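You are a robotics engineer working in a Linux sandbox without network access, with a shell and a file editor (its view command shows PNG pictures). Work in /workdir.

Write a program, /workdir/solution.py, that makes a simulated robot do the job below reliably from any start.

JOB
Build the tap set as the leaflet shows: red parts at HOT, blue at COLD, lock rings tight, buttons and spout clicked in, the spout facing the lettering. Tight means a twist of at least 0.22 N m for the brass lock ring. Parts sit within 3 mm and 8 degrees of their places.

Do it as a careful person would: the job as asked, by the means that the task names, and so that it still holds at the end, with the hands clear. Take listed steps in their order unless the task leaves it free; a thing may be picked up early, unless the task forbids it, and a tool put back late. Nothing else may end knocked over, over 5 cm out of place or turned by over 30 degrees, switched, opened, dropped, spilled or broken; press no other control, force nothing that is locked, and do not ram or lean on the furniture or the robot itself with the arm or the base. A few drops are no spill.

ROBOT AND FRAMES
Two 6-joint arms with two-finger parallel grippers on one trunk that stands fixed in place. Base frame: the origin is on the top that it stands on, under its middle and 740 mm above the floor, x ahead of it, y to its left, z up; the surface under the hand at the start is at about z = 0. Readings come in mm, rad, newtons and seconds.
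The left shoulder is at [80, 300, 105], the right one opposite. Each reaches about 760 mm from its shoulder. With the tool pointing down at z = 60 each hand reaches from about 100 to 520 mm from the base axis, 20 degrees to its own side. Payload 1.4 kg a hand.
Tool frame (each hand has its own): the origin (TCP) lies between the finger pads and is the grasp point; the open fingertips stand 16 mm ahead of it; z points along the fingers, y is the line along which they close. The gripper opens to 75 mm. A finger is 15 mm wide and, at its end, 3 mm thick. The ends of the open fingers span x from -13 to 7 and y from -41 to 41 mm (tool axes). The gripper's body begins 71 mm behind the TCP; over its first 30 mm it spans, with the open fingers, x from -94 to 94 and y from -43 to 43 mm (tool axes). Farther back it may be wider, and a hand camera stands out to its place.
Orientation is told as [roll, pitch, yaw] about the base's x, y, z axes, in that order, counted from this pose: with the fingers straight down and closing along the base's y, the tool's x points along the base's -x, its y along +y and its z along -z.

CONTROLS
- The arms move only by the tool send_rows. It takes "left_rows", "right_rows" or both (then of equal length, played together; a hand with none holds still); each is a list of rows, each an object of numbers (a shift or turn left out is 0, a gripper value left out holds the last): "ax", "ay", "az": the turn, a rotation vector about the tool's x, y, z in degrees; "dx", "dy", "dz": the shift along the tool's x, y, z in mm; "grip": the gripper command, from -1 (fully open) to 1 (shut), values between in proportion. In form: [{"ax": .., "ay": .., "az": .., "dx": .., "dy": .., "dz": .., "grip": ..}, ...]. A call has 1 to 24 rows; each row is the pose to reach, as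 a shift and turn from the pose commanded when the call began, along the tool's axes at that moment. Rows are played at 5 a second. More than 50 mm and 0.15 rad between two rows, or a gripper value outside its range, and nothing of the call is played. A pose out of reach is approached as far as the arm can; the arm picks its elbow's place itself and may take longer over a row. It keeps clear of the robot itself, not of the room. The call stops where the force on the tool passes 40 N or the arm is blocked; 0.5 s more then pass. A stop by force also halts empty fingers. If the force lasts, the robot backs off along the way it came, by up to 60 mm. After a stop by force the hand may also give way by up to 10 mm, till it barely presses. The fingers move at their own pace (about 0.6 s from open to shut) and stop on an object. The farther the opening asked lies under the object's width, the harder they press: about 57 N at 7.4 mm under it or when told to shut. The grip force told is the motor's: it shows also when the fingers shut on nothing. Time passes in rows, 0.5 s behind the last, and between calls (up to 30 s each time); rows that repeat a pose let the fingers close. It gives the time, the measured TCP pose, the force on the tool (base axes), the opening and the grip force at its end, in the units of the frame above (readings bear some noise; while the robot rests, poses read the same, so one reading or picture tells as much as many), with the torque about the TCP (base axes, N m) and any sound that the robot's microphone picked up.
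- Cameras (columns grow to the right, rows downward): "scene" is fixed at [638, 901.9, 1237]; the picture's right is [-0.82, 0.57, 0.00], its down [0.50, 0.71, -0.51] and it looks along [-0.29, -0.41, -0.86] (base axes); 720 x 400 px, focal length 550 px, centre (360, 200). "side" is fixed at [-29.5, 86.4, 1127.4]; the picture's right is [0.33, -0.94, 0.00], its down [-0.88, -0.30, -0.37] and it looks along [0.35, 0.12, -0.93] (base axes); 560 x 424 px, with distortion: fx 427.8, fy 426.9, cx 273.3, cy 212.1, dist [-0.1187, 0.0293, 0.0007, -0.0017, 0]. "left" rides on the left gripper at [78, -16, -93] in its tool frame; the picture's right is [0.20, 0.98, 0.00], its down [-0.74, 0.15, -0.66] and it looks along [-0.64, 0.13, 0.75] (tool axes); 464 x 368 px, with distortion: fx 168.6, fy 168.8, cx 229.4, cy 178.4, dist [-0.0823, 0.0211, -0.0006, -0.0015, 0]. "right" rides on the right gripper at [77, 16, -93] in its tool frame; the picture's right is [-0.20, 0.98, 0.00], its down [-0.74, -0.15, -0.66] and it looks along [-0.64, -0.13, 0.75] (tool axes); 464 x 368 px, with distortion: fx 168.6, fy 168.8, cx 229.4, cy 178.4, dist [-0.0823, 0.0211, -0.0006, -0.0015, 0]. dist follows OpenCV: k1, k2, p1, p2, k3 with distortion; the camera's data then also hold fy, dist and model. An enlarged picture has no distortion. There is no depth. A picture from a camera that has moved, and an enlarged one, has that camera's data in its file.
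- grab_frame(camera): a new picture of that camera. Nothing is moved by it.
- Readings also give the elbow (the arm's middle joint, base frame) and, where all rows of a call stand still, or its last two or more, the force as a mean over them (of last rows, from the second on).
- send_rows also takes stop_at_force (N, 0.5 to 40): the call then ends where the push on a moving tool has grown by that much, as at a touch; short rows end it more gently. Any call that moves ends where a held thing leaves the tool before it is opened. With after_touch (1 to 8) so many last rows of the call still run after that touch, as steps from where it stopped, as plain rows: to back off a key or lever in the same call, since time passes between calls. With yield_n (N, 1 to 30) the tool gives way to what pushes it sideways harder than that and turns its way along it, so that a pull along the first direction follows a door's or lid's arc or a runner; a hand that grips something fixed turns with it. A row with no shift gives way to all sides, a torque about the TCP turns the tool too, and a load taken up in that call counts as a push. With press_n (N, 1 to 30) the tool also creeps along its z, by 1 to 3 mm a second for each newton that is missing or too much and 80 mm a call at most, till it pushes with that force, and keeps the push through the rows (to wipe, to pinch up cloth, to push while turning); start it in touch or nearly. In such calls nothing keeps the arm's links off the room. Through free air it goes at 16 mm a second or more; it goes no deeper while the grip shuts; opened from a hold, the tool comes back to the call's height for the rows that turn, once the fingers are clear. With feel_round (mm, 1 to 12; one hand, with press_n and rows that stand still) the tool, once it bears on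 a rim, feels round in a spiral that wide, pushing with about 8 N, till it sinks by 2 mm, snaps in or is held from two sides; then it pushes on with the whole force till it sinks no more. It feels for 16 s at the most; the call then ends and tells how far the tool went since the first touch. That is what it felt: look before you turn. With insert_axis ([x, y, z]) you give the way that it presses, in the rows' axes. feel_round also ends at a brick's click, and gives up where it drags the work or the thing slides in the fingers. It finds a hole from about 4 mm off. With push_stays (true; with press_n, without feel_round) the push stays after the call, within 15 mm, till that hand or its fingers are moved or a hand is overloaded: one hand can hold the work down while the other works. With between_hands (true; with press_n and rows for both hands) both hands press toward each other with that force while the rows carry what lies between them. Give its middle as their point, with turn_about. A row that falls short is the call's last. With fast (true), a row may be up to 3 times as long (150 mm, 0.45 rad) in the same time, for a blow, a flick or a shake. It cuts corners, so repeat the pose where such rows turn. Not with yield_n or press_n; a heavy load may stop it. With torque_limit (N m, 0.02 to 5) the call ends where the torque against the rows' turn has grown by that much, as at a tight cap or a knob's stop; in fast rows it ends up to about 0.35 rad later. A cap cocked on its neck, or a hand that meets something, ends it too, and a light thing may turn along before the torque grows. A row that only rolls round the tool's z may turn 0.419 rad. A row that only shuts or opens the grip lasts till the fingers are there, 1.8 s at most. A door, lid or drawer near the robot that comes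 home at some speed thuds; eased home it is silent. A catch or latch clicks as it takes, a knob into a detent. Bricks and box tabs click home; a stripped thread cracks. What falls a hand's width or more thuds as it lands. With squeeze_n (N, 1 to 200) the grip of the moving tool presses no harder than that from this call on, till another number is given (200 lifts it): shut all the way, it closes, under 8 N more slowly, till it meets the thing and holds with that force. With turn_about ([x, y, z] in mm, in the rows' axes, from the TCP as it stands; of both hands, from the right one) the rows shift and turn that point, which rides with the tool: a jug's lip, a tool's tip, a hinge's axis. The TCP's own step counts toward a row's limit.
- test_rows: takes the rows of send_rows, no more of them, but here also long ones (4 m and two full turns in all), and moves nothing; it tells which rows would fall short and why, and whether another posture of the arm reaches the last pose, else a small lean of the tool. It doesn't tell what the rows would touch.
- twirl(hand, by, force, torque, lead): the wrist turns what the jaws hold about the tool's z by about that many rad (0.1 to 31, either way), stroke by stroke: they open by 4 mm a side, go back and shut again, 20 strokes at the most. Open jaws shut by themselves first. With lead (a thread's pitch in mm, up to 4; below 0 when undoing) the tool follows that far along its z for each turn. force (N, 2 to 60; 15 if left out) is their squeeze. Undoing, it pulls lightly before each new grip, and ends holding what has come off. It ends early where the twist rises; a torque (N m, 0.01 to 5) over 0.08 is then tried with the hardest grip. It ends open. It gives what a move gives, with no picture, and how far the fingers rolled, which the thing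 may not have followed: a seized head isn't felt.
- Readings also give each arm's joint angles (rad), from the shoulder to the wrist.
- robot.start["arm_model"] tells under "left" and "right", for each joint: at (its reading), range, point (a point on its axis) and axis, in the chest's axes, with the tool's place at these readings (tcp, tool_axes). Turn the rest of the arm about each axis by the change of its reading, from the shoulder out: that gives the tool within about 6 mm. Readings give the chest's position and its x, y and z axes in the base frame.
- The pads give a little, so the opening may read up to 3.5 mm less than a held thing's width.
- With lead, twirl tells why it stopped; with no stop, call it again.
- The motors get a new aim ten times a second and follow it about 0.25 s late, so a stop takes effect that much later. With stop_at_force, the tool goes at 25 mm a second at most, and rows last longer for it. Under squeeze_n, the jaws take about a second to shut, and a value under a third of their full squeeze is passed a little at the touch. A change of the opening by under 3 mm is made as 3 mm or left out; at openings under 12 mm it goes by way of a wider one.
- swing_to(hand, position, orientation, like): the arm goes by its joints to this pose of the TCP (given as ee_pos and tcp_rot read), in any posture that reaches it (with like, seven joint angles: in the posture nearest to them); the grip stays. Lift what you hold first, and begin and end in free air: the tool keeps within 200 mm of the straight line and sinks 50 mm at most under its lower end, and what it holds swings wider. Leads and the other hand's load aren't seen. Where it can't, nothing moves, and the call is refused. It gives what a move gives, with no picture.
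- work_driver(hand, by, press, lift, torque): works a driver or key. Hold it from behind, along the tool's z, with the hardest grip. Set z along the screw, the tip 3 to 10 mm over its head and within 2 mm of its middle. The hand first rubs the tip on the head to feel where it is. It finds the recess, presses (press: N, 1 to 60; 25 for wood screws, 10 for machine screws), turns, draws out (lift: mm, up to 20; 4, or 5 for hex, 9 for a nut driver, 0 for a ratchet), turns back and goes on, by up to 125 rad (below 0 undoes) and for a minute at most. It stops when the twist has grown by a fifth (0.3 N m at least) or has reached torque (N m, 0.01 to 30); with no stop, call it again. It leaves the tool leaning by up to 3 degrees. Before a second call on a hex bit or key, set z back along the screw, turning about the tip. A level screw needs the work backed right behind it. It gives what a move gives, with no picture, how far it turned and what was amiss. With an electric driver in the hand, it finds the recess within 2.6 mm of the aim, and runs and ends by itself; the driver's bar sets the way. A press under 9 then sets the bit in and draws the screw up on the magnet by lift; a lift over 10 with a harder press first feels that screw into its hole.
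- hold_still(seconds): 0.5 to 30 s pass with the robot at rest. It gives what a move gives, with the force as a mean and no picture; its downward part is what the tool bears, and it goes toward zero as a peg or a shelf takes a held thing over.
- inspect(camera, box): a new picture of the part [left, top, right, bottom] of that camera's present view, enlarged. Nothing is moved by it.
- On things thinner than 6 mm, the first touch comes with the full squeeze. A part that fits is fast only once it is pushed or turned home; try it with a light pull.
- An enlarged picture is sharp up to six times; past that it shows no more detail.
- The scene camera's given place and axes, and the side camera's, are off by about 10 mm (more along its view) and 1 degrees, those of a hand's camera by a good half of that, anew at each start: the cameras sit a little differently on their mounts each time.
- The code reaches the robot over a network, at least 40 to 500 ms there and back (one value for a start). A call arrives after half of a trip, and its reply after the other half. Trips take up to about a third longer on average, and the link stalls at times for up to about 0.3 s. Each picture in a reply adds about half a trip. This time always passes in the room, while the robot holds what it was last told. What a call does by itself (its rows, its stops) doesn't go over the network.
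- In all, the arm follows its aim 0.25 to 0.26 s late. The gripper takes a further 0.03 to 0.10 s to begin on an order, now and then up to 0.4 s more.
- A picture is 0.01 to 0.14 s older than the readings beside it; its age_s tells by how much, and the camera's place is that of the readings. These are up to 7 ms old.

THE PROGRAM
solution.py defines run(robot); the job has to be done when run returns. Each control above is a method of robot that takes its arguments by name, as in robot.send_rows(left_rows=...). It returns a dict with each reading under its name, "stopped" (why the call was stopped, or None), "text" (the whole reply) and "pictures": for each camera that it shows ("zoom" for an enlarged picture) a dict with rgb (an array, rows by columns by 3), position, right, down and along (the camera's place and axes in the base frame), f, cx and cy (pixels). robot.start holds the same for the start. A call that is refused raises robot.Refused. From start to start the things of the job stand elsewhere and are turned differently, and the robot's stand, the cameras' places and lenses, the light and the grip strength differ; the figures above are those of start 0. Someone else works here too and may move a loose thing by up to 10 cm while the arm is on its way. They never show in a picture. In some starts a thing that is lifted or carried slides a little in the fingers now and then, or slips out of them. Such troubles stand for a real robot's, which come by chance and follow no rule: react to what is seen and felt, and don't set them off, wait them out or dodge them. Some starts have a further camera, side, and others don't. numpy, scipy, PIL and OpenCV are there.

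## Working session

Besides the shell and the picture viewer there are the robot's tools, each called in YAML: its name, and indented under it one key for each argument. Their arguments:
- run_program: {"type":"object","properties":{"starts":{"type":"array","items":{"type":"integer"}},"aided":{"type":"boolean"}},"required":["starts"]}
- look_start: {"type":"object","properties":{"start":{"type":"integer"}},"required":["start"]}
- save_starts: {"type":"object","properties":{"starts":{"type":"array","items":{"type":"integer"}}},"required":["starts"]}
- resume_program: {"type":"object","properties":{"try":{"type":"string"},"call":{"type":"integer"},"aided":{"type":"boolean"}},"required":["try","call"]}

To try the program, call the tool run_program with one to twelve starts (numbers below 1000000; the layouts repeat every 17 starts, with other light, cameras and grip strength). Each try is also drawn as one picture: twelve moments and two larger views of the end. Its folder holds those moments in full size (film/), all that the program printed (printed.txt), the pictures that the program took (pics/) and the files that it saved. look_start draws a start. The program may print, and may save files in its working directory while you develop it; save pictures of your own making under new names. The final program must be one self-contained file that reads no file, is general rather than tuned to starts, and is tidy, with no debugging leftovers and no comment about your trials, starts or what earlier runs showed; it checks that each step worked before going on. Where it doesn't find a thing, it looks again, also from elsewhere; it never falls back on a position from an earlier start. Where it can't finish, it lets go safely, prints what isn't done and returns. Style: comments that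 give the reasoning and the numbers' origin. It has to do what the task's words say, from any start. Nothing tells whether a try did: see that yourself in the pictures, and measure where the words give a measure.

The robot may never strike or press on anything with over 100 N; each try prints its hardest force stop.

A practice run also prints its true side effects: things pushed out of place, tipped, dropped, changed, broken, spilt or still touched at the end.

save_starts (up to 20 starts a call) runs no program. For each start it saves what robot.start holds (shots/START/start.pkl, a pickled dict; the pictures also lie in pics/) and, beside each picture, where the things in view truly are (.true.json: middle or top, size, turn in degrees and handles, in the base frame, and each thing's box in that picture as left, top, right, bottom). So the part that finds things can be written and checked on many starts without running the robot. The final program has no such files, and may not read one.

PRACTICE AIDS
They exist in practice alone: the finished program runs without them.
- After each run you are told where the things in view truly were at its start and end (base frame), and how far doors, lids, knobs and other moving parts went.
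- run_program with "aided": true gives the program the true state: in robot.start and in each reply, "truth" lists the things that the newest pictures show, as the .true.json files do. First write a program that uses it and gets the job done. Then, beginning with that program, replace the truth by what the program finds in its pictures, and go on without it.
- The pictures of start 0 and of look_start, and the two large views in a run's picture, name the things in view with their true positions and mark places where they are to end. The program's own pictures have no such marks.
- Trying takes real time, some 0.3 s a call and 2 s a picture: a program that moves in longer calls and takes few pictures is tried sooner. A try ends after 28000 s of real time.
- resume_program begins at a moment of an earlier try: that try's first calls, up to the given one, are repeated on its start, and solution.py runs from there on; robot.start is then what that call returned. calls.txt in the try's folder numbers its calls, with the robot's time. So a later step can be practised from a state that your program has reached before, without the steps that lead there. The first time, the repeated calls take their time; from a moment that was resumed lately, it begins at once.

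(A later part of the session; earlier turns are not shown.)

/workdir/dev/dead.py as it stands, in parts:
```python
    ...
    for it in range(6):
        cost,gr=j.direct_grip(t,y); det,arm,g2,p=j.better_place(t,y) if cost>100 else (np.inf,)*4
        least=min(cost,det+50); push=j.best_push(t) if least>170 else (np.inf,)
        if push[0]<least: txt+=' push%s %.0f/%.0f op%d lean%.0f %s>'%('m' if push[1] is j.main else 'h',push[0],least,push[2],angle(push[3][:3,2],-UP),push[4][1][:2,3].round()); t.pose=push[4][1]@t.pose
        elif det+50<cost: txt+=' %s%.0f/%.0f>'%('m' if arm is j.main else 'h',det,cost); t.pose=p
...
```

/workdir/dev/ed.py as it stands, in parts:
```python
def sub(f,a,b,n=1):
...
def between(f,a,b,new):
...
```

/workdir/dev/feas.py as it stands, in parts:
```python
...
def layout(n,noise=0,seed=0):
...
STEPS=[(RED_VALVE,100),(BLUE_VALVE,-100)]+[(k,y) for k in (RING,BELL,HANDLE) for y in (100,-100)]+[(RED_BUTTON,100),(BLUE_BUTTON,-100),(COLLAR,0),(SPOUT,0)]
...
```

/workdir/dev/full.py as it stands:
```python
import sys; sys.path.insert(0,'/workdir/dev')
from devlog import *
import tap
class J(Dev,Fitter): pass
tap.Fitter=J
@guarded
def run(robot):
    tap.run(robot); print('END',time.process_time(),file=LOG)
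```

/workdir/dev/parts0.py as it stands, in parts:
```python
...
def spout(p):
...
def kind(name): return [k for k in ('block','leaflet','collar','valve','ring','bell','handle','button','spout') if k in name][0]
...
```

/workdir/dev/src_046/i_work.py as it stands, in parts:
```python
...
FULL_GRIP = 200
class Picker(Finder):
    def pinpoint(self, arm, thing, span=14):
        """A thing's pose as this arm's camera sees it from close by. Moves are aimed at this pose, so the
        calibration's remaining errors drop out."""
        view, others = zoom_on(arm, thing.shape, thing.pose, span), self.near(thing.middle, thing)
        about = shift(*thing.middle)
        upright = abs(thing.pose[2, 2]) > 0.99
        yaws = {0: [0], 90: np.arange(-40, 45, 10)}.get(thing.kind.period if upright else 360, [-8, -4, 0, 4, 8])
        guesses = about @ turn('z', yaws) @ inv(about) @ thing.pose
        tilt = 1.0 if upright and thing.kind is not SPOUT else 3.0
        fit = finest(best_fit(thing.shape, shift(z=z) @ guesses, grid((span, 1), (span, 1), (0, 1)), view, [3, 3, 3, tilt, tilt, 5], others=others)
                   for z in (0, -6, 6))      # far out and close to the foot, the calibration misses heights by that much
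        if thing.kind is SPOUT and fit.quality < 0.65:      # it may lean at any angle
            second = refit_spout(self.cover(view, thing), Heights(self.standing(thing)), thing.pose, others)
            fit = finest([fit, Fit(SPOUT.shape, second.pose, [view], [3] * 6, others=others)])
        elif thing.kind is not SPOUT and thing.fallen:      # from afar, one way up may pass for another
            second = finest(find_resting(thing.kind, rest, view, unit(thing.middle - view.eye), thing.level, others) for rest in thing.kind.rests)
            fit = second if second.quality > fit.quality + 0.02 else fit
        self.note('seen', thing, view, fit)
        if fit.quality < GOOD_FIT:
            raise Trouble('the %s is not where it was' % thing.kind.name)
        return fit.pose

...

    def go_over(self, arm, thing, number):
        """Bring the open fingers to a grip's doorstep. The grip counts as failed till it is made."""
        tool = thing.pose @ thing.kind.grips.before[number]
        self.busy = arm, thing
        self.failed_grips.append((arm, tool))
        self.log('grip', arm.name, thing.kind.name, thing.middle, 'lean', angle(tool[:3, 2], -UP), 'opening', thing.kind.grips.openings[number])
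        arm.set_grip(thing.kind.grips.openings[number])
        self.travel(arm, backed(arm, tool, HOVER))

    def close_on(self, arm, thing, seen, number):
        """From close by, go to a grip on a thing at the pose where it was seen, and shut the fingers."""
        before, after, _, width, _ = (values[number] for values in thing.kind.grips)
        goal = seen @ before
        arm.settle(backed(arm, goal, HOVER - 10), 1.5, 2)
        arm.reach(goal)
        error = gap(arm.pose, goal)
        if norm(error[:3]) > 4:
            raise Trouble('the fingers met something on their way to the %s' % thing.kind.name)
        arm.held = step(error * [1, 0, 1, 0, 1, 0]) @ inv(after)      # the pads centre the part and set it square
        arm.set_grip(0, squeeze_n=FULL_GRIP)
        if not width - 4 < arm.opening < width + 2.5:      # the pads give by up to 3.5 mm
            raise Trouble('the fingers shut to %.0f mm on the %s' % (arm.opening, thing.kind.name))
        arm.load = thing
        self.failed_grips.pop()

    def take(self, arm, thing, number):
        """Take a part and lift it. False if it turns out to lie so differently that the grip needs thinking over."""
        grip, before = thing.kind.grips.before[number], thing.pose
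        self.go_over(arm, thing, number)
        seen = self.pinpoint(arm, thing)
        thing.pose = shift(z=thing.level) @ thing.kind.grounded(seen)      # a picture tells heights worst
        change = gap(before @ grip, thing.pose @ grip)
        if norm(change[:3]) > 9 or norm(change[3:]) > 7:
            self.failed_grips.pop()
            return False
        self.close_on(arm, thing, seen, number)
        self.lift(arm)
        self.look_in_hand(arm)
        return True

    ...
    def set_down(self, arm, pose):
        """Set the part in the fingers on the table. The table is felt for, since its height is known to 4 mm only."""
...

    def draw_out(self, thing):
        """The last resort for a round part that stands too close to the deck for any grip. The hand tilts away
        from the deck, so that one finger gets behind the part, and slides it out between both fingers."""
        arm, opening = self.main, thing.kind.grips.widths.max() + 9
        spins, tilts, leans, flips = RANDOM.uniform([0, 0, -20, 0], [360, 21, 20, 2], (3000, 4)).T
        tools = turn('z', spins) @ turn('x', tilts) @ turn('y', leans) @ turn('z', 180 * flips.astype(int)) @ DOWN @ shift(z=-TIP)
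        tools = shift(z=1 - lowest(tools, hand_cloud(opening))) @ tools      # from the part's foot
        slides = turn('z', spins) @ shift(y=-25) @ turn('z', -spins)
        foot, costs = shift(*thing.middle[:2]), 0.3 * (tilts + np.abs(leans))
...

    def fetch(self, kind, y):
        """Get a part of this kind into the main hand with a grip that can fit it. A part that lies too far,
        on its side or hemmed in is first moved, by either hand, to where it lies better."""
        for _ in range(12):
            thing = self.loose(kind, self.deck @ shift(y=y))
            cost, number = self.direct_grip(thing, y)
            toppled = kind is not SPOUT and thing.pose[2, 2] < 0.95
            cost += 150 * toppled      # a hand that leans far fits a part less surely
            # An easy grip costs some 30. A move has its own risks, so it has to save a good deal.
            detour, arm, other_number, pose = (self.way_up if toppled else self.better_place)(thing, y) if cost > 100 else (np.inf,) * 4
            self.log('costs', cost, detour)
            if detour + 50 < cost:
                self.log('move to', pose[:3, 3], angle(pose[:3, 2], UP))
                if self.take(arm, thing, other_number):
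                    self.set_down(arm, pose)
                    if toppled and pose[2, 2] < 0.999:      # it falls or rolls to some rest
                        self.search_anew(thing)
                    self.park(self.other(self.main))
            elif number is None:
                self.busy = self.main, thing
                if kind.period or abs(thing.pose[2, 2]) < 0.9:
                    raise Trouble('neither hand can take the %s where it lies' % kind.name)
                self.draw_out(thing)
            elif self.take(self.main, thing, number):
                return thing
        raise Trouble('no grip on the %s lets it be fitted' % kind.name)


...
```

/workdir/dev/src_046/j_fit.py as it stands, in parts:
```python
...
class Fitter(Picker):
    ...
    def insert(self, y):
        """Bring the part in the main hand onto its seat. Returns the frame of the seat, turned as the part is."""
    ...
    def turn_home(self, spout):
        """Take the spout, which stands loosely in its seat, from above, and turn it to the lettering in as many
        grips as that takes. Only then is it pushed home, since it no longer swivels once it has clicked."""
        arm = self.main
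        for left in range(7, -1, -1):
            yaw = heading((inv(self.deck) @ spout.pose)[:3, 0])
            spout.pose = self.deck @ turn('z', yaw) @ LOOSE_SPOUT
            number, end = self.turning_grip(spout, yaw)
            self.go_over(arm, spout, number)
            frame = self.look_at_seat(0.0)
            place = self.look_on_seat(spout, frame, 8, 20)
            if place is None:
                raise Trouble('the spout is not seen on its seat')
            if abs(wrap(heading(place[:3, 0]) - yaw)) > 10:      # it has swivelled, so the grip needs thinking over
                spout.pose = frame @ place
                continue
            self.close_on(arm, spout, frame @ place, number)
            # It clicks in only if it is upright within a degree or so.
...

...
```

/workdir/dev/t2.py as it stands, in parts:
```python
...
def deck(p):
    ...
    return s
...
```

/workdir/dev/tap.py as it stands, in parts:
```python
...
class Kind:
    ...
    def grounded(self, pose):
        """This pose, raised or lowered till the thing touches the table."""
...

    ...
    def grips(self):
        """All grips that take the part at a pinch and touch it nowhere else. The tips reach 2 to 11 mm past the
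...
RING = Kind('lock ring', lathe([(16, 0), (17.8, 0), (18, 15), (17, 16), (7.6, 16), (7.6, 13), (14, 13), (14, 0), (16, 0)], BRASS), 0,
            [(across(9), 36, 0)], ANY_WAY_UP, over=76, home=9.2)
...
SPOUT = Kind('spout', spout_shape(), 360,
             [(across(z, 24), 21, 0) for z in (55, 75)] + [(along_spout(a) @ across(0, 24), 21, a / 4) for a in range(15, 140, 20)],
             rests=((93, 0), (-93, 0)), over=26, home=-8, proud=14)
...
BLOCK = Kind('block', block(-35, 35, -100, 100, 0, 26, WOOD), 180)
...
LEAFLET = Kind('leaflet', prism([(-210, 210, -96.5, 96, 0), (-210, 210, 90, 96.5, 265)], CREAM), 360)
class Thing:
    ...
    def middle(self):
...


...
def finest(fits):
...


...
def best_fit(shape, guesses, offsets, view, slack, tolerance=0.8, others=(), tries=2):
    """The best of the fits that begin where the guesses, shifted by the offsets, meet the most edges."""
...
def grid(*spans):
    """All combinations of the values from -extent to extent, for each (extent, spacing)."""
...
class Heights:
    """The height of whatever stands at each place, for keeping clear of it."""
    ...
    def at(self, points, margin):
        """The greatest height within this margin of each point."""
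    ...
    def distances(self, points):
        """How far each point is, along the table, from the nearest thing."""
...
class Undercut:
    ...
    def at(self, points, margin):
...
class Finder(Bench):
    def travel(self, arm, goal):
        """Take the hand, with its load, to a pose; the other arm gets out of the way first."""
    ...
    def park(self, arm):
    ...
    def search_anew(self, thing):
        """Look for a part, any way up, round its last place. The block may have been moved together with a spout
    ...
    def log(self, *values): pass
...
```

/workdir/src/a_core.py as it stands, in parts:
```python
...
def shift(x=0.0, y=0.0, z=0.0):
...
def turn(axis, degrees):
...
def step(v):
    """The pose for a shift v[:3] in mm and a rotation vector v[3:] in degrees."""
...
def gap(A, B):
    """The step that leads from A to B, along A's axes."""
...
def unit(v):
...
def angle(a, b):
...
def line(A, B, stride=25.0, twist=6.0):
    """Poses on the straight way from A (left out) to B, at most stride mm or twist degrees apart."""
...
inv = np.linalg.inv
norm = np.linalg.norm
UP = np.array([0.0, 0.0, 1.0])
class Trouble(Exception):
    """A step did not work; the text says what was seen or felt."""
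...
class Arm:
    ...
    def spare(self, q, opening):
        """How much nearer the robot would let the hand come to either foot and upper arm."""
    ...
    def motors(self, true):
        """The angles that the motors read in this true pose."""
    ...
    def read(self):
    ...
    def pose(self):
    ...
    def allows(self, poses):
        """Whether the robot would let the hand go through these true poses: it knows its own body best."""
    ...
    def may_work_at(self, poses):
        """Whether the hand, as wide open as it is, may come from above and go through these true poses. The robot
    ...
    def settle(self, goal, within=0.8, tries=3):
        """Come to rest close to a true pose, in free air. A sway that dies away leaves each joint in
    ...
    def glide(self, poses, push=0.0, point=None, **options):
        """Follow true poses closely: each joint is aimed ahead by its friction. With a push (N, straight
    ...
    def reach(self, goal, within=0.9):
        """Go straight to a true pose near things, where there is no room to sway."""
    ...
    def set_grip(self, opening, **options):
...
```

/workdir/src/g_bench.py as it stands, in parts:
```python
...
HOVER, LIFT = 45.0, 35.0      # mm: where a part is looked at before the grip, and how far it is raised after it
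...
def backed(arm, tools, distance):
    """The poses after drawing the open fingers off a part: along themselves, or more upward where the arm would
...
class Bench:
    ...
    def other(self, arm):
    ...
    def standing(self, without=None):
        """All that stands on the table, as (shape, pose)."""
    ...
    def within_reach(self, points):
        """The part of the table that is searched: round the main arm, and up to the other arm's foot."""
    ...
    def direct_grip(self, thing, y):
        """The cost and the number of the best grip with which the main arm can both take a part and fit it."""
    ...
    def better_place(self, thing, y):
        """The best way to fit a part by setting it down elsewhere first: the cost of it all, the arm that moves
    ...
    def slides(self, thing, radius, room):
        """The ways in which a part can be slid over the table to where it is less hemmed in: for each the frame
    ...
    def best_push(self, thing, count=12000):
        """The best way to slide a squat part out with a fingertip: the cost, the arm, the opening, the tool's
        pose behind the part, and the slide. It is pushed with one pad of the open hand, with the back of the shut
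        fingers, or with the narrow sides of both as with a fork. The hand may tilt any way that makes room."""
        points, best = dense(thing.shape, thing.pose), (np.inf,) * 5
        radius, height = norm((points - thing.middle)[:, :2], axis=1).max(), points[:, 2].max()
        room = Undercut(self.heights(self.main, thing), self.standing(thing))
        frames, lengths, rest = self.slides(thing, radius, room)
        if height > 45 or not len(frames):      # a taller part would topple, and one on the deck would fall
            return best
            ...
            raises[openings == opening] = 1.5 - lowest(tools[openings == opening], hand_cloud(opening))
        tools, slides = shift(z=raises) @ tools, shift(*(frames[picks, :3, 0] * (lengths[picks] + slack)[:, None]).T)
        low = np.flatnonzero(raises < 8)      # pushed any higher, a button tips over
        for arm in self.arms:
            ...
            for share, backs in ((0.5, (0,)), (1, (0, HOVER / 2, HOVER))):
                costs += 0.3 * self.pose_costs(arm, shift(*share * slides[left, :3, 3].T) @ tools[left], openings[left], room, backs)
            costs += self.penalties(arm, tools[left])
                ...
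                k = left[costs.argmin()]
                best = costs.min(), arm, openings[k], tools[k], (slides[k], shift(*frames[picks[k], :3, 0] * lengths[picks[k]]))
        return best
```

View /workdir/view/a.png

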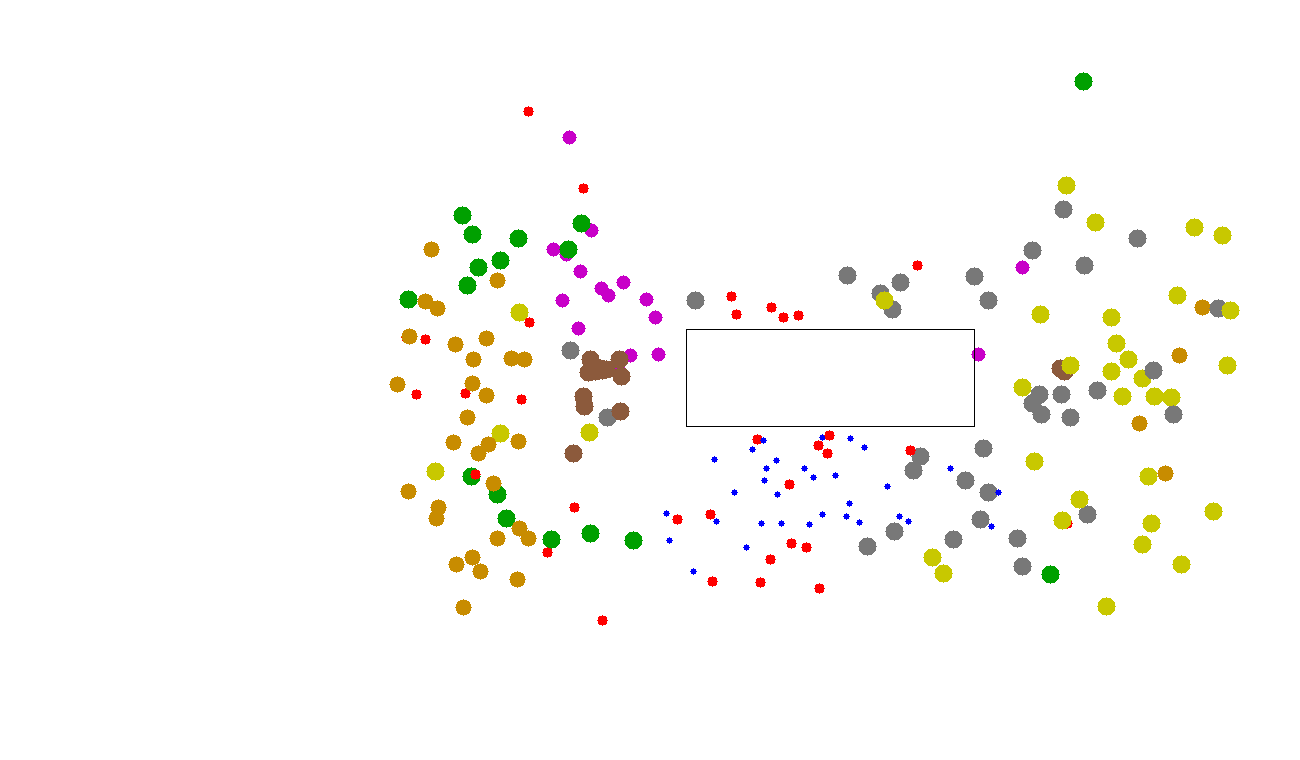

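```bash
cd /workdir; python3 - <<'EOF'
import sys; sys.path.insert(0,'dev')
from ed import *
sub('i_work.py','''        tilt = 1.0 if upright and thing.kind is not SPOUT else 3.0
        fit = finest(best_fit(thing.shape, shift(z=z) @ guesses, grid((span, 1), (span, 1), (0, 1)), view, [3, 3, 3, tilt, tilt, 5], others=others)
                   for z in (0, -6, 6))      # far out and close to the foot, the calibration misses heights by that much
''','''        # Far out and close to the foot, the calibration misses heights by 6 mm. A standing part is held upright
        # in the fit: seen from above, its top and its foot would else be taken for one another.
        slack = [3, 3, 1.5, 0.3, 0.3, 5] if upright and thing.kind is not SPOUT else [3, 3, 3, 3, 3, 5]
        fit = finest(best_fit(thing.shape, shift(z=z) @ guesses, grid((span, 1), (span, 1), (0, 1)), view, slack, others=others) for z in (0, -6, 6))
''')
between('i_work.py','    def go_over(','    def close_on(','''    def go_over(self, arm, thing, tool, opening):
        """Bring the open fingers to the doorstep of this pose at a thing, if the robot allows the pose. It counts
        as failed till the work there is done."""
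        self.busy = arm, thing
        self.failed_grips.append((arm, tool))
        self.log('grip', arm.name, thing.kind.name, thing.middle, 'lean', angle(tool[:3, 2], -UP), 'opening', opening)
        arm.set_grip(opening)
        allowed = arm.may_work_at([backed(arm, tool, HOVER), tool])
        self.log('allowed', allowed, arm.spare(arm.motors(tool), opening))
        if allowed:
            self.travel(arm, backed(arm, tool, HOVER))
        return allowed

    def go_in(self, arm, goal):
        """From its doorstep, go to a pose among things."""
        arm.settle(backed(arm, goal, HOVER - 10), 1.5, 2)
        arm.reach(goal)
        self.log('in', gap(goal, arm.pose))
        if norm(gap(arm.pose, goal)[:3]) > 4:
            raise Trouble('the fingers met something on their way')

    def sight(self, arm, thing, tool):
        """Look at a thing from the doorstep of this pose of the tool, which is given in the thing's frame. Returns
        its pose as seen, or None if it lies so differently that the plan needs thinking over."""
        before, seen = thing.pose, self.pinpoint(arm, thing)
        thing.pose = shift(z=thing.level) @ thing.kind.grounded(seen)      # a picture tells heights worst
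        change = gap(before @ tool, thing.pose @ tool)
        if norm(change[:3]) > 9 or norm(change[3:]) > 7:
            self.failed_grips.pop()
            return None
        return seen if arm.allows([backed(arm, seen @ tool, HOVER - 10), seen @ tool]) else None

''')
between('i_work.py','        goal = seen @ before','        arm.set_grip(0, squeeze_n=FULL_GRIP)','''        self.go_in(arm, seen @ before)
        arm.held = step(gap(arm.pose, seen @ before) * [1, 0, 1, 0, 1, 0]) @ inv(after)      # the pads centre the part and set it square
''')
between('i_work.py','    def take(self','        self.close_on(arm, thing, seen, number)','''    def take(self, arm, thing, number):
        """Take a part and lift it. False if the grip needs thinking over."""
        grip, opening = thing.kind.grips.before[number], thing.kind.grips.openings[number]
        seen = self.sight(arm, thing, grip) if self.go_over(arm, thing, thing.pose @ grip, opening) else None
        if seen is None:
            return False
''')
between('i_work.py','    def draw_out(','    def fetch(','''    def push_out(self, thing, arm, opening, tool, way, slide):
        """Slide a part as best_push has planned it."""
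        behind = inv(thing.pose) @ tool
        seen = self.sight(arm, thing, behind) if self.go_over(arm, thing, tool, opening) else None
        if seen is not None:
            tool = shift(*(seen @ behind)[:3, 3] - tool[:3, 3]) @ tool
            self.go_in(arm, tool)
            arm.glide([*line(tool, shift(*way) @ tool, 3.0), shift(*way - 2 * unit(way)) @ tool])
            self.log('pushed', gap(shift(*way) @ tool, arm.pose))
            thing.pose = shift(*slide) @ thing.pose
            arm.glide(line(arm.pose, backed(arm, arm.pose, HOVER), 9.0))

''')
between('i_work.py',"            self.log('costs'",'        raise Trouble(\'no grip on','''            least = min(cost, detour + 50)
            push = self.best_push(thing) if least > (1000 if toppled else 170) else (np.inf,)
            self.log('costs', cost, detour, push[0])
            if push[0] < least:
                self.log('push', push[2], push[5], angle(push[3][:3, 2], -UP))
                self.push_out(thing, *push[1:])
            elif detour + 50 < cost:
                self.log('move to', pose[:3, 3], angle(pose[:3, 2], UP))
                if self.take(arm, thing, other_number):
                    self.set_down(arm, pose)
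                    if toppled and pose[2, 2] < 0.999:      # it falls or rolls to some rest
                        self.search_anew(thing)
                    self.park(self.other(self.main))
            elif number is None:
                self.busy = self.main, thing
                raise Trouble('neither hand can take the %s where it lies' % kind.name)
            elif self.take(self.main, thing, number):
                return thing
''')
sub('j_fit.py','''            self.go_over(arm, spout, number)
''','''            if not self.go_over(arm, spout, spout.pose @ SPOUT.grips.before[number], SPOUT.grips.openings[number]):
                continue
''')
sub('g_bench.py','''pose behind the part, and the slide.''','''pose behind the part, its way and the part's.''')
sub('g_bench.py','(np.inf,) * 5\n','(np.inf,)\n')
sub('g_bench.py','''        tools, slides = shift(z=raises) @ tools, shift(*(frames[picks, :3, 0] * (lengths[picks] + slack)[:, None]).T)
''','''        tools, slides = shift(z=raises) @ tools, frames[picks, :3, 0] * lengths[picks, None]
        ways = slides + frames[picks, :3, 0] * slack[:, None]
''')
sub('g_bench.py','shift(*share * slides[left, :3, 3].T)','shift(*share * ways[left].T)')
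sub('g_bench.py','(slides[k], shift(*frames[picks[k], :3, 0] * lengths[picks[k]]))','ways[k], slides[k]')
sub('g_bench.py','''        if height > 45 or not len(frames):      # a taller part would topple, and one on the deck would fall''','''        if height > 45 or thing.kind is SPOUT or not len(frames):      # a taller part would topple, and one on the deck would fall''')
EOF
python3 dev/build.py; cd dev; sed -i 's/push\[4\]\[1\]\[:2,3\].round()); t.pose=push\[4\]\[1\]@t.pose/push[5][:2].round()); t.pose=shift(*push[5])@t.pose/' dead.py
cat > rnd.py <<'EOF'
from feas import *
POOL={}
for n in range(17):
    j=layout(n); s=-j.main.side
    for t in j.things: POOL.setdefault(t.kind.name.split()[-1],[]).append((t.middle[:2]-j.deck[:2,3])*[1,s])
def rand(seed):
    r=np.random.default_rng(seed); j=layout(seed%17); s=-j.main.side
    small=[t for t in j.things if t.kind not in (LEAFLET,SPOUT,BLOCK)]; j.things=[t for t in j.things if t not in small]; H=Heights(j.standing()); placed=[]
    for t in small:
        P=POOL[t.kind.name.split()[-1]]; rad=t.shape.high[0]
        while True:
            p=np.r_[j.deck[:2,3]+(P[r.integers(len(P))]+r.normal(size=2)*22)*[1,s],0]; rr=min(norm(p[:2]-a.base[:2]) for a in j.arms)
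            if H.distances(p)-rad>1 and 95<rr<600 and j.within_reach(p) and all(norm(p-o.pose[:3,3])-rad-o.shape.high[0]>28 for o in placed): break
        t.pose=shift(*p)@turn('z',r.uniform(0,360)); placed.append(t)
    j.things+=placed; return j,H
def play(j,t,y):
    txt=''; worst=0
    for it in range(6):
        cost,gr=j.direct_grip(t,y); det,arm,g2,p=j.better_place(t,y) if cost>100 else (np.inf,)*4
        least=min(cost,det+50); push=j.best_push(t) if least>170 else (np.inf,)
        if push[0]<least: txt+=' push%s %.0f/%.0f op%d lean%.0f %s>'%('m' if push[1] is j.main else 'h',push[0],least,push[2],angle(push[3][:3,2],-UP),push[5][:2].round()); t.pose=shift(*push[5])@t.pose; worst=max(worst,171)
        elif det+50<cost: txt+=' %s%.0f/%.0f>'%('m' if arm is j.main else 'h',det,cost); t.pose=p; worst=max(worst,det)
        elif gr is None: return txt+' STUCK',1e9
        else: return txt+' %.0f'%cost,max(worst,cost)
    return txt+' LOOP',1e9
if __name__=='__main__':
  for seed in (range(int(sys.argv[1]),int(sys.argv[2])) if sys.argv[1]!='-' else map(int,sys.argv[2:])):
    j,H=rand(seed)
    for k,y in STEPS[:-1]:
        t=min([t for t in j.things if t.kind is k and not t.fitted],key=lambda t:norm(t.middle-(j.deck@shift(y=y))[:3,3])); at=t.middle
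        rr=min(norm(at[:2]-a.base[:2]) for a in j.arms)
        if H.distances(at)-t.shape.high[0]<45 or rr<135 or rr>480:
            txt,w=play(j,t,y)
            if w>170: print(seed,k.name,at[:2].round(),'deck',gap(j.deck,shift(*at))[:2].round(),'gap %.0f r %.0f'%(H.distances(at)-t.shape.high[0],rr),txt,flush=True)
        t.pose,t.fitted=j.deck@shift(y=y,z=k.home if k is not RING else 4.5),True
  print('done',seed)
EOF
export OMP_NUM_THREADS=1; timeout 560 python3 rnd.py 0 25 > /tmp/o1 2>&1 & timeout 560 python3 rnd.py 25 50 > /tmp/o2 2>&1; wait; cat /tmp/o1 /tmp/o2
```

```text
6 cross handle [ 580. -482.] deck [ 242. -281.] gap 11 r 551  STUCK
8 red valve [  64. -181.] deck [-274.   20.] gap 4 r 119  460
Traceback (most recent call last):
  File "/workdir/dev/rnd.py", line 30, in <module>
    t=min([t for t in j.things if t.kind is k and not t.fitted],key=lambda t:norm(t.middle-(j.deck@shift(y=y))[:3,3])); at=t.middle
ValueError: min() iterable argument is empty
Traceback (most recent call last):
  File "/workdir/dev/rnd.py", line 30, in <module>
    t=min([t for t in j.things if t.kind is k and not t.fitted],key=lambda t:norm(t.middle-(j.deck@shift(y=y))[:3,3])); at=t.middle
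ValueError: min() iterable argument is empty
```

```bash
cd /workdir/dev; python3 - <<'EOF'
s=open('rnd.py').read()
s=s.replace("        t=min([t for t in j.things if t.kind is k and not t.fitted]","        if not [t for t in j.things if t.kind is k and not t.fitted]: continue\n        t=min([t for t in j.things if t.kind is k and not t.fitted]")
open('rnd.py','w').write(s)
EOF
export OMP_NUM_THREADS=1; timeout 570 python3 rnd.py 9 50 > /tmp/o1 2>&1 & timeout 570 python3 rnd.py 50 100 > /tmp/o2 2>&1; wait; cat /tmp/o1 /tmp/o2
```

```text
22 collar [526. -26.] deck [187. 273.] gap 23 r 541  h171/234> 30
29 collar [573.  83.] deck [232. 283.] gap 29 r 558  pushh 41/171 op0 lean13 [15. -3.]> h133/inf> 21
32 blue button [ 35. -63.] deck [-206.  136.] gap 4 r 239  pushm 147/214 op8 lean28 [-39. -23.]> 102
33 blue valve [32. 76.] deck [-307.  275.] gap 12 r 225  170
47 blue button [ 271. -232.] deck [-69. -33.] gap 2 r 222  pushm 159/214 op8 lean33 [ -8. -44.]> 139
done 49
72 red button [ 270. -230.] deck [-68.  68.] gap 3 r 221  pushm 179/219 op8 lean36 [-15. -42.]> 106
82 blue valve [617. 120.] deck [279. 319.] gap 4 r 586  STUCK
83 blue button [ 76. -19.] deck [-165.  180.] gap 4 r 282  pushm 137/491 op8 lean23 [ -0. -45.]> 71
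done 99
```

```bash
cd /workdir; cp dev/full.py solution.py
```

```text
(no output)
```

run_program:
  starts: [17,34,15,32,45,62,23,37]
  aided: true

```text
start 17: the program ran to its end; ended at 1204 s after 759 calls; force stops 0; side effects: none; picture: runs/048_start17/film.png
truly, at the start (base frame, mm): red valve middle [408.0, 296.0, 38.0], turned -75.0 degrees; silver bell cover middle [196.0, 299.0, 19.0], turned 8.0 degrees; gold cross handle middle [221.0, -167.0, 11.0], turned -112.0 degrees; blue valve middle [121.0, 463.0, 38.0], turned 43.0 degrees; silver bell cover middle [314.0, -90.0, 19.0], turned 147.0 degrees; gold cross handle middle [223.0, -69.0, 11.0], turned -10.0 degrees; gold spout collar middle [613.0, 480.0, 7.0], turned 3.0 degrees; brass lock ring middle [361.0, 613.0, 8.0], turned 37.0 degrees; red button middle [118.0, 378.0, 6.0], turned 78.0 degrees; brass lock ring middle [233.0, 543.0, 8.0], turned -80.0 degrees; blue button middle [121.0, 122.0, 6.0], turned -175.0 degrees; silver spout middle [406.0, 413.0, 14.0], turned 96.0 degrees; valve block middle [294.0, 455.0, 13.0], turned -90.0 degrees; tap set leaflet middle [560.0, 102.0, 133.0], turned -88.0 degrees
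truly, at the end (base frame, mm): red valve middle [289.0, 300.0, 86.0], turned -91.0 degrees; silver bell cover middle [290.0, 300.0, 75.0], turned -31.0 degrees; gold cross handle middle [289.0, 100.0, 105.0], turned 1.0 degrees; blue valve middle [289.0, 100.0, 86.0], turned 0.0 degrees; silver bell cover middle [289.0, 100.0, 75.0], turned 174.0 degrees; gold cross handle middle [289.0, 300.0, 105.0], turned 90.0 degrees; gold spout collar middle [289.0, 200.0, 63.0], turned -31.0 degrees; brass lock ring middle [289.0, 100.0, 69.0], turned -63.0 degrees; red button middle [289.0, 300.0, 122.0], turned 178.0 degrees; brass lock ring middle [289.0, 300.0, 69.0], turned -157.0 degrees; blue button middle [289.0, 100.0, 122.0], turned 146.0 degrees; silver spout middle [252.0, 200.0, 116.0], turned -90.0 degrees; valve block middle [294.0, 455.0, 13.0], turned -90.0 degrees
The tap set is built.

start 34: the program ran to its end; ended at 1544 s after 960 calls; force stops 0; side effects: none; picture: runs/048_start34/film.png
truly, at the start (base frame, mm): red valve middle [408.0, 296.0, 38.0], turned -75.0 degrees; silver bell cover middle [196.0, 299.0, 19.0], turned 8.0 degrees; gold cross handle middle [221.0, -167.0, 11.0], turned -112.0 degrees; blue valve middle [121.0, 463.0, 38.0], turned 43.0 degrees; silver bell cover middle [314.0, -90.0, 19.0], turned 147.0 degrees; gold cross handle middle [223.0, -69.0, 11.0], turned -10.0 degrees; gold spout collar middle [613.0, 480.0, 7.0], turned 3.0 degrees; brass lock ring middle [361.0, 613.0, 8.0], turned 37.0 degrees; red button middle [118.0, 378.0, 6.0], turned 78.0 degrees; brass lock ring middle [233.0, 543.0, 8.0], turned -80.0 degrees; silver spout middle [406.0, 413.0, 14.0], turned 96.0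 degrees; valve block middle [294.0, 455.0, 13.0], turned -90.0 degrees; tap set leaflet middle [560.0, 102.0, 133.0], turned -88.0 degrees
truly, at the end (base frame, mm): red valve middle [289.0, 300.0, 86.0], turned -90.0 degrees; silver bell cover middle [289.0, 301.0, 75.0], turned -12.0 degrees; gold cross handle middle [289.0, 100.0, 105.0], turned 1.0 degrees; blue valve middle [289.0, 100.0, 86.0], turned 0.0 degrees; silver bell cover middle [289.0, 100.0, 75.0], turned 153.0 degrees; gold cross handle middle [289.0, 300.0, 105.0], turned 90.0 degrees; gold spout collar middle [289.0, 199.0, 63.0], turned -37.0 degrees; brass lock ring middle [289.0, 100.0, 69.0], turned -72.0 degrees; red button middle [289.0, 300.0, 122.0], turned -22.0 degrees; brass lock ring middle [289.0, 300.0, 69.0], turned -148.0 degrees; silver spout middle [252.0, 200.0, 116.0], turned -90.0 degrees; valve block middle [294.0, 455.0, 13.0], turned -90.0 degrees
bell cover: the fingers met something on their way
blue button: the blue button does not go onto its seat
spout: the spout is not seen on its seat
The tap set is built.

start 15: the program ran to its end; ended at 2719 s after 1401 calls; force stops 1, the hardest at 40 N; side effects: none; picture: runs/048_start15/film.png
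truly, at the start (base frame, mm): red valve middle [218.0, 205.0, 38.0], turned 20.0 degrees; silver bell cover middle [217.0, -433.0, 19.0], turned 169.0 degrees; gold cross handle middle [87.0, -626.0, 11.0], turned -61.0 degrees; blue valve middle [9.0, -122.0, 38.0], turned 21.0 degrees; silver bell cover middle [244.0, -559.0, 19.0], turned 166.0 degrees; gold cross handle middle [322.0, -260.0, 11.0], turned -133.0 degrees; gold spout collar middle [378.0, 91.0, 7.0], turned 115.0 degrees; brass lock ring middle [-19.0, 207.0, 8.0], turned 46.0 degrees; red button middle [122.0, -127.0, 6.0], turned 16.0 degrees; brass lock ring middle [162.0, 180.0, 8.0], turned 62.0 degrees; blue button middle [159.0, -238.0, 6.0], turned 140.0 degrees; silver spout middle [262.0, -9.0, 72.0], turned -2.0 degrees; tap set leaflet middle [518.0, -198.0, 133.0], turned -95.0 degrees; valve block middle [199.0, 33.0, 13.0], turned -92.0 degrees
truly, at the end (base frame, mm): red valve middle [239.0, -100.0, 86.0], turned 0.0 degrees; silver bell cover middle [239.0, -100.0, 75.0], turned -87.0 degrees; gold cross handle middle [239.0, -300.0, 105.0], turned 0.0 degrees; blue valve middle [239.0, -300.0, 86.0], turned 0.0 degrees; silver bell cover middle [240.0, -300.0, 75.0], turned -138.0 degrees; gold cross handle middle [239.0, -101.0, 105.0], turned 180.0 degrees; gold spout collar middle [378.0, 91.0, 7.0], turned 115.0 degrees; brass lock ring middle [239.0, -300.0, 69.0], turned -125.0 degrees; red button middle [239.0, -100.0, 122.0], turned -1.0 degrees; brass lock ring middle [239.0, -100.0, 69.0], turned 12.0 degrees; blue button middle [159.0, -238.0, 6.0], turned 140.0 degrees; silver spout middle [262.0, -9.0, 72.0], turned -2.0 degrees; valve block middle [199.0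, 33.0, 13.0], turned -92.0 degrees
lock ring: no grip on the lock ring lets it be fitted
lock ring: no grip on the lock ring lets it be fitted
lock ring: no grip on the lock ring lets it be fitted
lock ring: no grip on the lock ring lets it be fitted
lock ring: no grip on the lock ring lets it be fitted
blue button: the fingers met something on their way
blue button: no grip on the blue button lets it be fitted
blue button: the fingers met something on their way
blue button: the left arm cannot get there
blue button: the fingers met something on their way
blue button: the fingers met something on their way
blue button: the right arm stopped: stopped in row 5 (right hand): the force on the tool passed its limit at 40 N (the readings are from after the stop); the commanded pose is now the measured one
blue button: the fingers met something on their way
Not done: the blue button is not fitted, nor is any part that comes after it.

start 32: the program ran to its end; ended at 1682 s after 840 calls; force stops 0; side effects: none; picture: runs/048_start32/film.png
truly, at the start (base frame, mm): red valve middle [218.0, 205.0, 38.0], turned 20.0 degrees; silver bell cover middle [217.0, -433.0, 19.0], turned 169.0 degrees; gold cross handle middle [87.0, -626.0, 11.0], turned -61.0 degrees; blue valve middle [9.0, -122.0, 38.0], turned 21.0 degrees; silver bell cover middle [244.0, -559.0, 19.0], turned 166.0 degrees; gold cross handle middle [322.0, -260.0, 11.0], turned -133.0 degrees; gold spout collar middle [378.0, 91.0, 7.0], turned 115.0 degrees; brass lock ring middle [-19.0, 207.0, 8.0], turned 46.0 degrees; red button middle [122.0, -127.0, 6.0], turned 16.0 degrees; brass lock ring middle [162.0, 180.0, 8.0], turned 62.0 degrees; blue button middle [159.0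, -238.0, 6.0], turned 140.0 degrees; silver spout middle [262.0, -9.0, 72.0], turned -2.0 degrees; tap set leaflet middle [517.0, -198.0, 133.0], turned -95.0 degrees; valve block middle [199.0, 33.0, 13.0], turned -92.0 degrees
truly, at the end (base frame, mm): red valve middle [238.0, -100.0, 86.0], turned 0.0 degrees; silver bell cover middle [217.0, -433.0, 19.0], turned 169.0 degrees; gold cross handle middle [87.0, -626.0, 11.0], turned -61.0 degrees; blue valve middle [239.0, -301.0, 86.0], turned 91.0 degrees; silver bell cover middle [244.0, -559.0, 19.0], turned 166.0 degrees; gold cross handle middle [322.0, -260.0, 11.0], turned -133.0 degrees; gold spout collar middle [378.0, 91.0, 7.0], turned 115.0 degrees; brass lock ring middle [20.0, 139.0, 8.0], turned 39.0 degrees; red button middle [122.0, -127.0, 6.0], turned 16.0 degrees; brass lock ring middle [239.0, -100.0, 69.0], turned 9.0 degrees; blue button middle [159.0, -238.0, 6.0], turned 140.0 degrees; silver spout middle [262.0, -9.0, 72.0], turned -2.0 degrees; valve block middle [199.0, 33.0, 13.0], turned -92.0 degrees
lock ring: no grip on the lock ring lets it be fitted
lock ring: no grip on the lock ring lets it be fitted
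lock ring: the fingers met something on their way
lock ring: no grip on the lock ring lets it be fitted
lock ring: no grip on the lock ring lets it be fitted
lock ring: no grip on the lock ring lets it be fitted
lock ring: no grip on the lock ring lets it be fitted
lock ring: no grip on the lock ring lets it be fitted
Not done: the lock ring is not fitted, nor is any part that comes after it.

start 45: the program ran to its end; ended at 1190 s after 794 calls; force stops 0; side effects: none; picture: runs/048_start45/film.png
truly, at the start (base frame, mm): red valve middle [133.0, -234.0, 38.0], turned -38.0 degrees; silver bell cover middle [183.0, -586.0, 19.0], turned -167.0 degrees; gold cross handle middle [502.0, -705.0, 11.0], turned 87.0 degrees; blue valve middle [191.0, -16.0, 38.0], turned -179.0 degrees; silver bell cover middle [522.0, -559.0, 19.0], turned 139.0 degrees; gold cross handle middle [135.0, -414.0, 11.0], turned 25.0 degrees; gold spout collar middle [205.0, 70.0, 7.0], turned -13.0 degrees; brass lock ring middle [111.0, 47.0, 8.0], turned 85.0 degrees; red button middle [175.0, -174.0, 6.0], turned 10.0 degrees; brass lock ring middle [356.0, 40.0, 8.0], turned 118.0 degrees; blue button middle [268.0, -322.0, 6.0], turned -102.0 degrees; silver spout middle [441.0, -70.0, 27.0], turned 10.0 degrees; tap set leaflet middle [623.0, -239.0, 133.0], turned -90.0 degrees; valve block middle [356.0, -66.0, 13.0], turned -95.0 degrees
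truly, at the end (base frame, mm): red valve middle [339.0, -200.0, 86.0], turned 179.0 degrees; silver bell cover middle [339.0, -400.0, 75.0], turned -142.0 degrees; gold cross handle middle [339.0, -400.0, 105.0], turned 89.0 degrees; blue valve middle [339.0, -400.0, 86.0], turned 90.0 degrees; silver bell cover middle [339.0, -200.0, 75.0], turned -175.0 degrees; gold cross handle middle [339.0, -200.0, 105.0], turned -1.0 degrees; gold spout collar middle [340.0, -300.0, 63.0], turned -79.0 degrees; brass lock ring middle [339.0, -400.0, 69.0], turned -36.0 degrees; red button middle [339.0, -200.0, 122.0], turned 38.0 degrees; brass lock ring middle [339.0, -200.0, 69.0], turned -1.0 degrees; blue button middle [339.0, -400.0, 122.0], turned -119.0 degrees; silver spout middle [302.0, -299.0, 116.0], turned -91.0 degrees
bell cover: the bell cover is not where it was
The tap set is built.

start 62: the program ran to its end; ended at 1232 s after 833 calls; force stops 0; side effects: none; picture: runs/048_start62/film.png
truly, at the start (base frame, mm): red valve middle [133.0, -234.0, 38.0], turned -38.0 degrees; silver bell cover middle [183.0, -586.0, 19.0], turned -167.0 degrees; gold cross handle middle [502.0, -705.0, 11.0], turned 87.0 degrees; blue valve middle [191.0, -16.0, 38.0], turned -179.0 degrees; silver bell cover middle [522.0, -559.0, 19.0], turned 139.0 degrees; gold cross handle middle [135.0, -414.0, 11.0], turned 25.0 degrees; gold spout collar middle [205.0, 70.0, 7.0], turned -13.0 degrees; brass lock ring middle [111.0, 47.0, 8.0], turned 85.0 degrees; red button middle [175.0, -174.0, 6.0], turned 10.0 degrees; brass lock ring middle [356.0, 40.0, 8.0], turned 118.0 degrees; silver spout middle [441.0, -70.0, 27.0], turned 10.0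 degrees; tap set leaflet middle [623.0, -239.0, 133.0], turned -90.0 degrees; valve block middle [356.0, -66.0, 13.0], turned -95.0 degrees
truly, at the end (base frame, mm): red valve middle [339.0, -200.0, 86.0], turned 180.0 degrees; silver bell cover middle [339.0, -400.0, 75.0], turned -115.0 degrees; gold cross handle middle [338.0, -400.0, 105.0], turned 91.0 degrees; blue valve middle [338.0, -400.0, 86.0], turned 90.0 degrees; silver bell cover middle [339.0, -200.0, 75.0], turned 174.0 degrees; gold cross handle middle [339.0, -200.0, 105.0], turned 0.0 degrees; gold spout collar middle [339.0, -301.0, 63.0], turned -79.0 degrees; brass lock ring middle [339.0, -400.0, 69.0], turned -37.0 degrees; red button middle [339.0, -200.0, 122.0], turned 57.0 degrees; brass lock ring middle [339.0, -200.0, 69.0], turned 142.0 degrees; blue button middle [338.0, -400.0, 122.0], turned -154.0 degrees; silver spout middle [302.0, -301.0, 116.0], turned -89.0 degrees
blue button: the fingers met something on their way
The tap set is built.

start 23: the program ran to its end; ended at 1543 s after 802 calls; force stops 0; side effects: none; picture: runs/048_start23/film.png
truly, at the start (base frame, mm): red valve middle [109.0, -68.0, 38.0], turned -40.0 degrees; silver bell cover middle [412.0, -630.0, 19.0], turned 42.0 degrees; gold cross handle middle [342.0, -512.0, 11.0], turned -37.0 degrees; blue valve middle [178.0, -29.0, 38.0], turned 107.0 degrees; silver bell cover middle [490.0, -541.0, 19.0], turned 80.0 degrees; gold cross handle middle [128.0, -589.0, 11.0], turned -85.0 degrees; gold spout collar middle [507.0, 77.0, 7.0], turned -29.0 degrees; brass lock ring middle [157.0, 136.0, 8.0], turned -8.0 degrees; red button middle [206.0, -140.0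, 6.0], turned 107.0 degrees; brass lock ring middle [263.0, 219.0, 8.0], turned -64.0 degrees; blue button middle [214.0, -263.0, 6.0], turned -107.0 degrees; silver spout middle [422.0, 5.0, 14.0], turned -15.0 degrees; tap set leaflet middle [637.0, -239.0, 133.0], turned -100.0 degrees; valve block middle [344.0, 55.0, 13.0], turned -90.0 degrees
truly, at the end (base frame, mm): red valve middle [339.0, -100.0, 86.0], turned -90.0 degrees; silver bell cover middle [339.0, -300.0, 75.0], turned 86.0 degrees; gold cross handle middle [339.0, -100.0, 105.0], turned 0.0 degrees; blue valve middle [339.0, -300.0, 86.0], turned 0.0 degrees; silver bell cover middle [339.0, -99.0, 75.0], turned 152.0 degrees; gold cross handle middle [339.0, -300.0, 105.0], turned 0.0 degrees; gold spout collar middle [340.0, -200.0, 63.0], turned -57.0 degrees; brass lock ring middle [339.0, -100.0, 69.0], turned -66.0 degrees; red button middle [339.0, -100.0, 122.0], turned 122.0 degrees; brass lock ring middle [339.0, -300.0, 69.0], turned 141.0 degrees; blue button middle [339.0, -300.0, 122.0], turned -168.0 degrees; silver spout middle [302.0, -201.0, 116.0], turned -89.0 degrees; valve block middle [344.0, 55.0, 13.0], turned -90.0 degrees
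The tap set is built.

start 37: the program ran to its end; ended at 1409 s after 855 calls; force stops 0; side effects: none; picture: runs/048_start37/film.png
truly, at the start (base frame, mm): red valve middle [406.0, 212.0, 38.0], turned 127.0 degrees; silver bell cover middle [292.0, 0.0, 19.0], turned -34.0 degrees; gold cross handle middle [409.0, -98.0, 11.0], turned -110.0 degrees; blue valve middle [148.0, 221.0, 38.0], turned 67.0 degrees; silver bell cover middle [422.0, 98.0, 19.0], turned 153.0 degrees; gold cross handle middle [232.0, -191.0, 11.0], turned -39.0 degrees; gold spout collar middle [118.0, 492.0, 7.0], turned 169.0 degrees; brass lock ring middle [230.0, 620.0, 8.0], turned -41.0 degrees; red button middle [209.0, 435.0, 6.0], turned 31.0 degrees; brass lock ring middle [361.0, 636.0, 8.0], turned -96.0 degrees; blue button middle [183.0, 266.0, 6.0], turned 34.0 degrees; silver spout middle [362.0, 413.0, 44.0], turned 69.0 degrees; tap set leaflet middle [627.0, 214.0, 133.0], turned -102.0 degrees; valve block middle [344.0, 508.0, 13.0], turned -89.0 degrees
truly, at the end (base frame, mm): red valve middle [339.0, 350.0, 86.0], turned 90.0 degrees; silver bell cover middle [339.0, 150.0, 75.0], turned -2.0 degrees; gold cross handle middle [339.0, 350.0, 105.0], turned 0.0 degrees; blue valve middle [339.0, 150.0, 86.0], turned 92.0 degrees; silver bell cover middle [339.0, 350.0, 75.0], turned 128.0 degrees; gold cross handle middle [339.0, 150.0, 105.0], turned 90.0 degrees; gold spout collar middle [340.0, 250.0, 63.0], turned 93.0 degrees; brass lock ring middle [339.0, 150.0, 69.0], turned -53.0 degrees; red button middle [339.0, 350.0, 122.0], turned -11.0 degrees; brass lock ring middle [339.0, 350.0, 69.0], turned -144.0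 degrees; blue button middle [339.0, 150.0, 122.0], turned -32.0 degrees; silver spout middle [302.0, 251.0, 116.0], turned -91.0 degrees; valve block middle [344.0, 508.0, 13.0], turned -89.0 degrees
cross handle: the left arm stopped: stopped in row 5 (left hand): the held thing left the tool; the commanded pose is now the measured one
The tap set is built.
```

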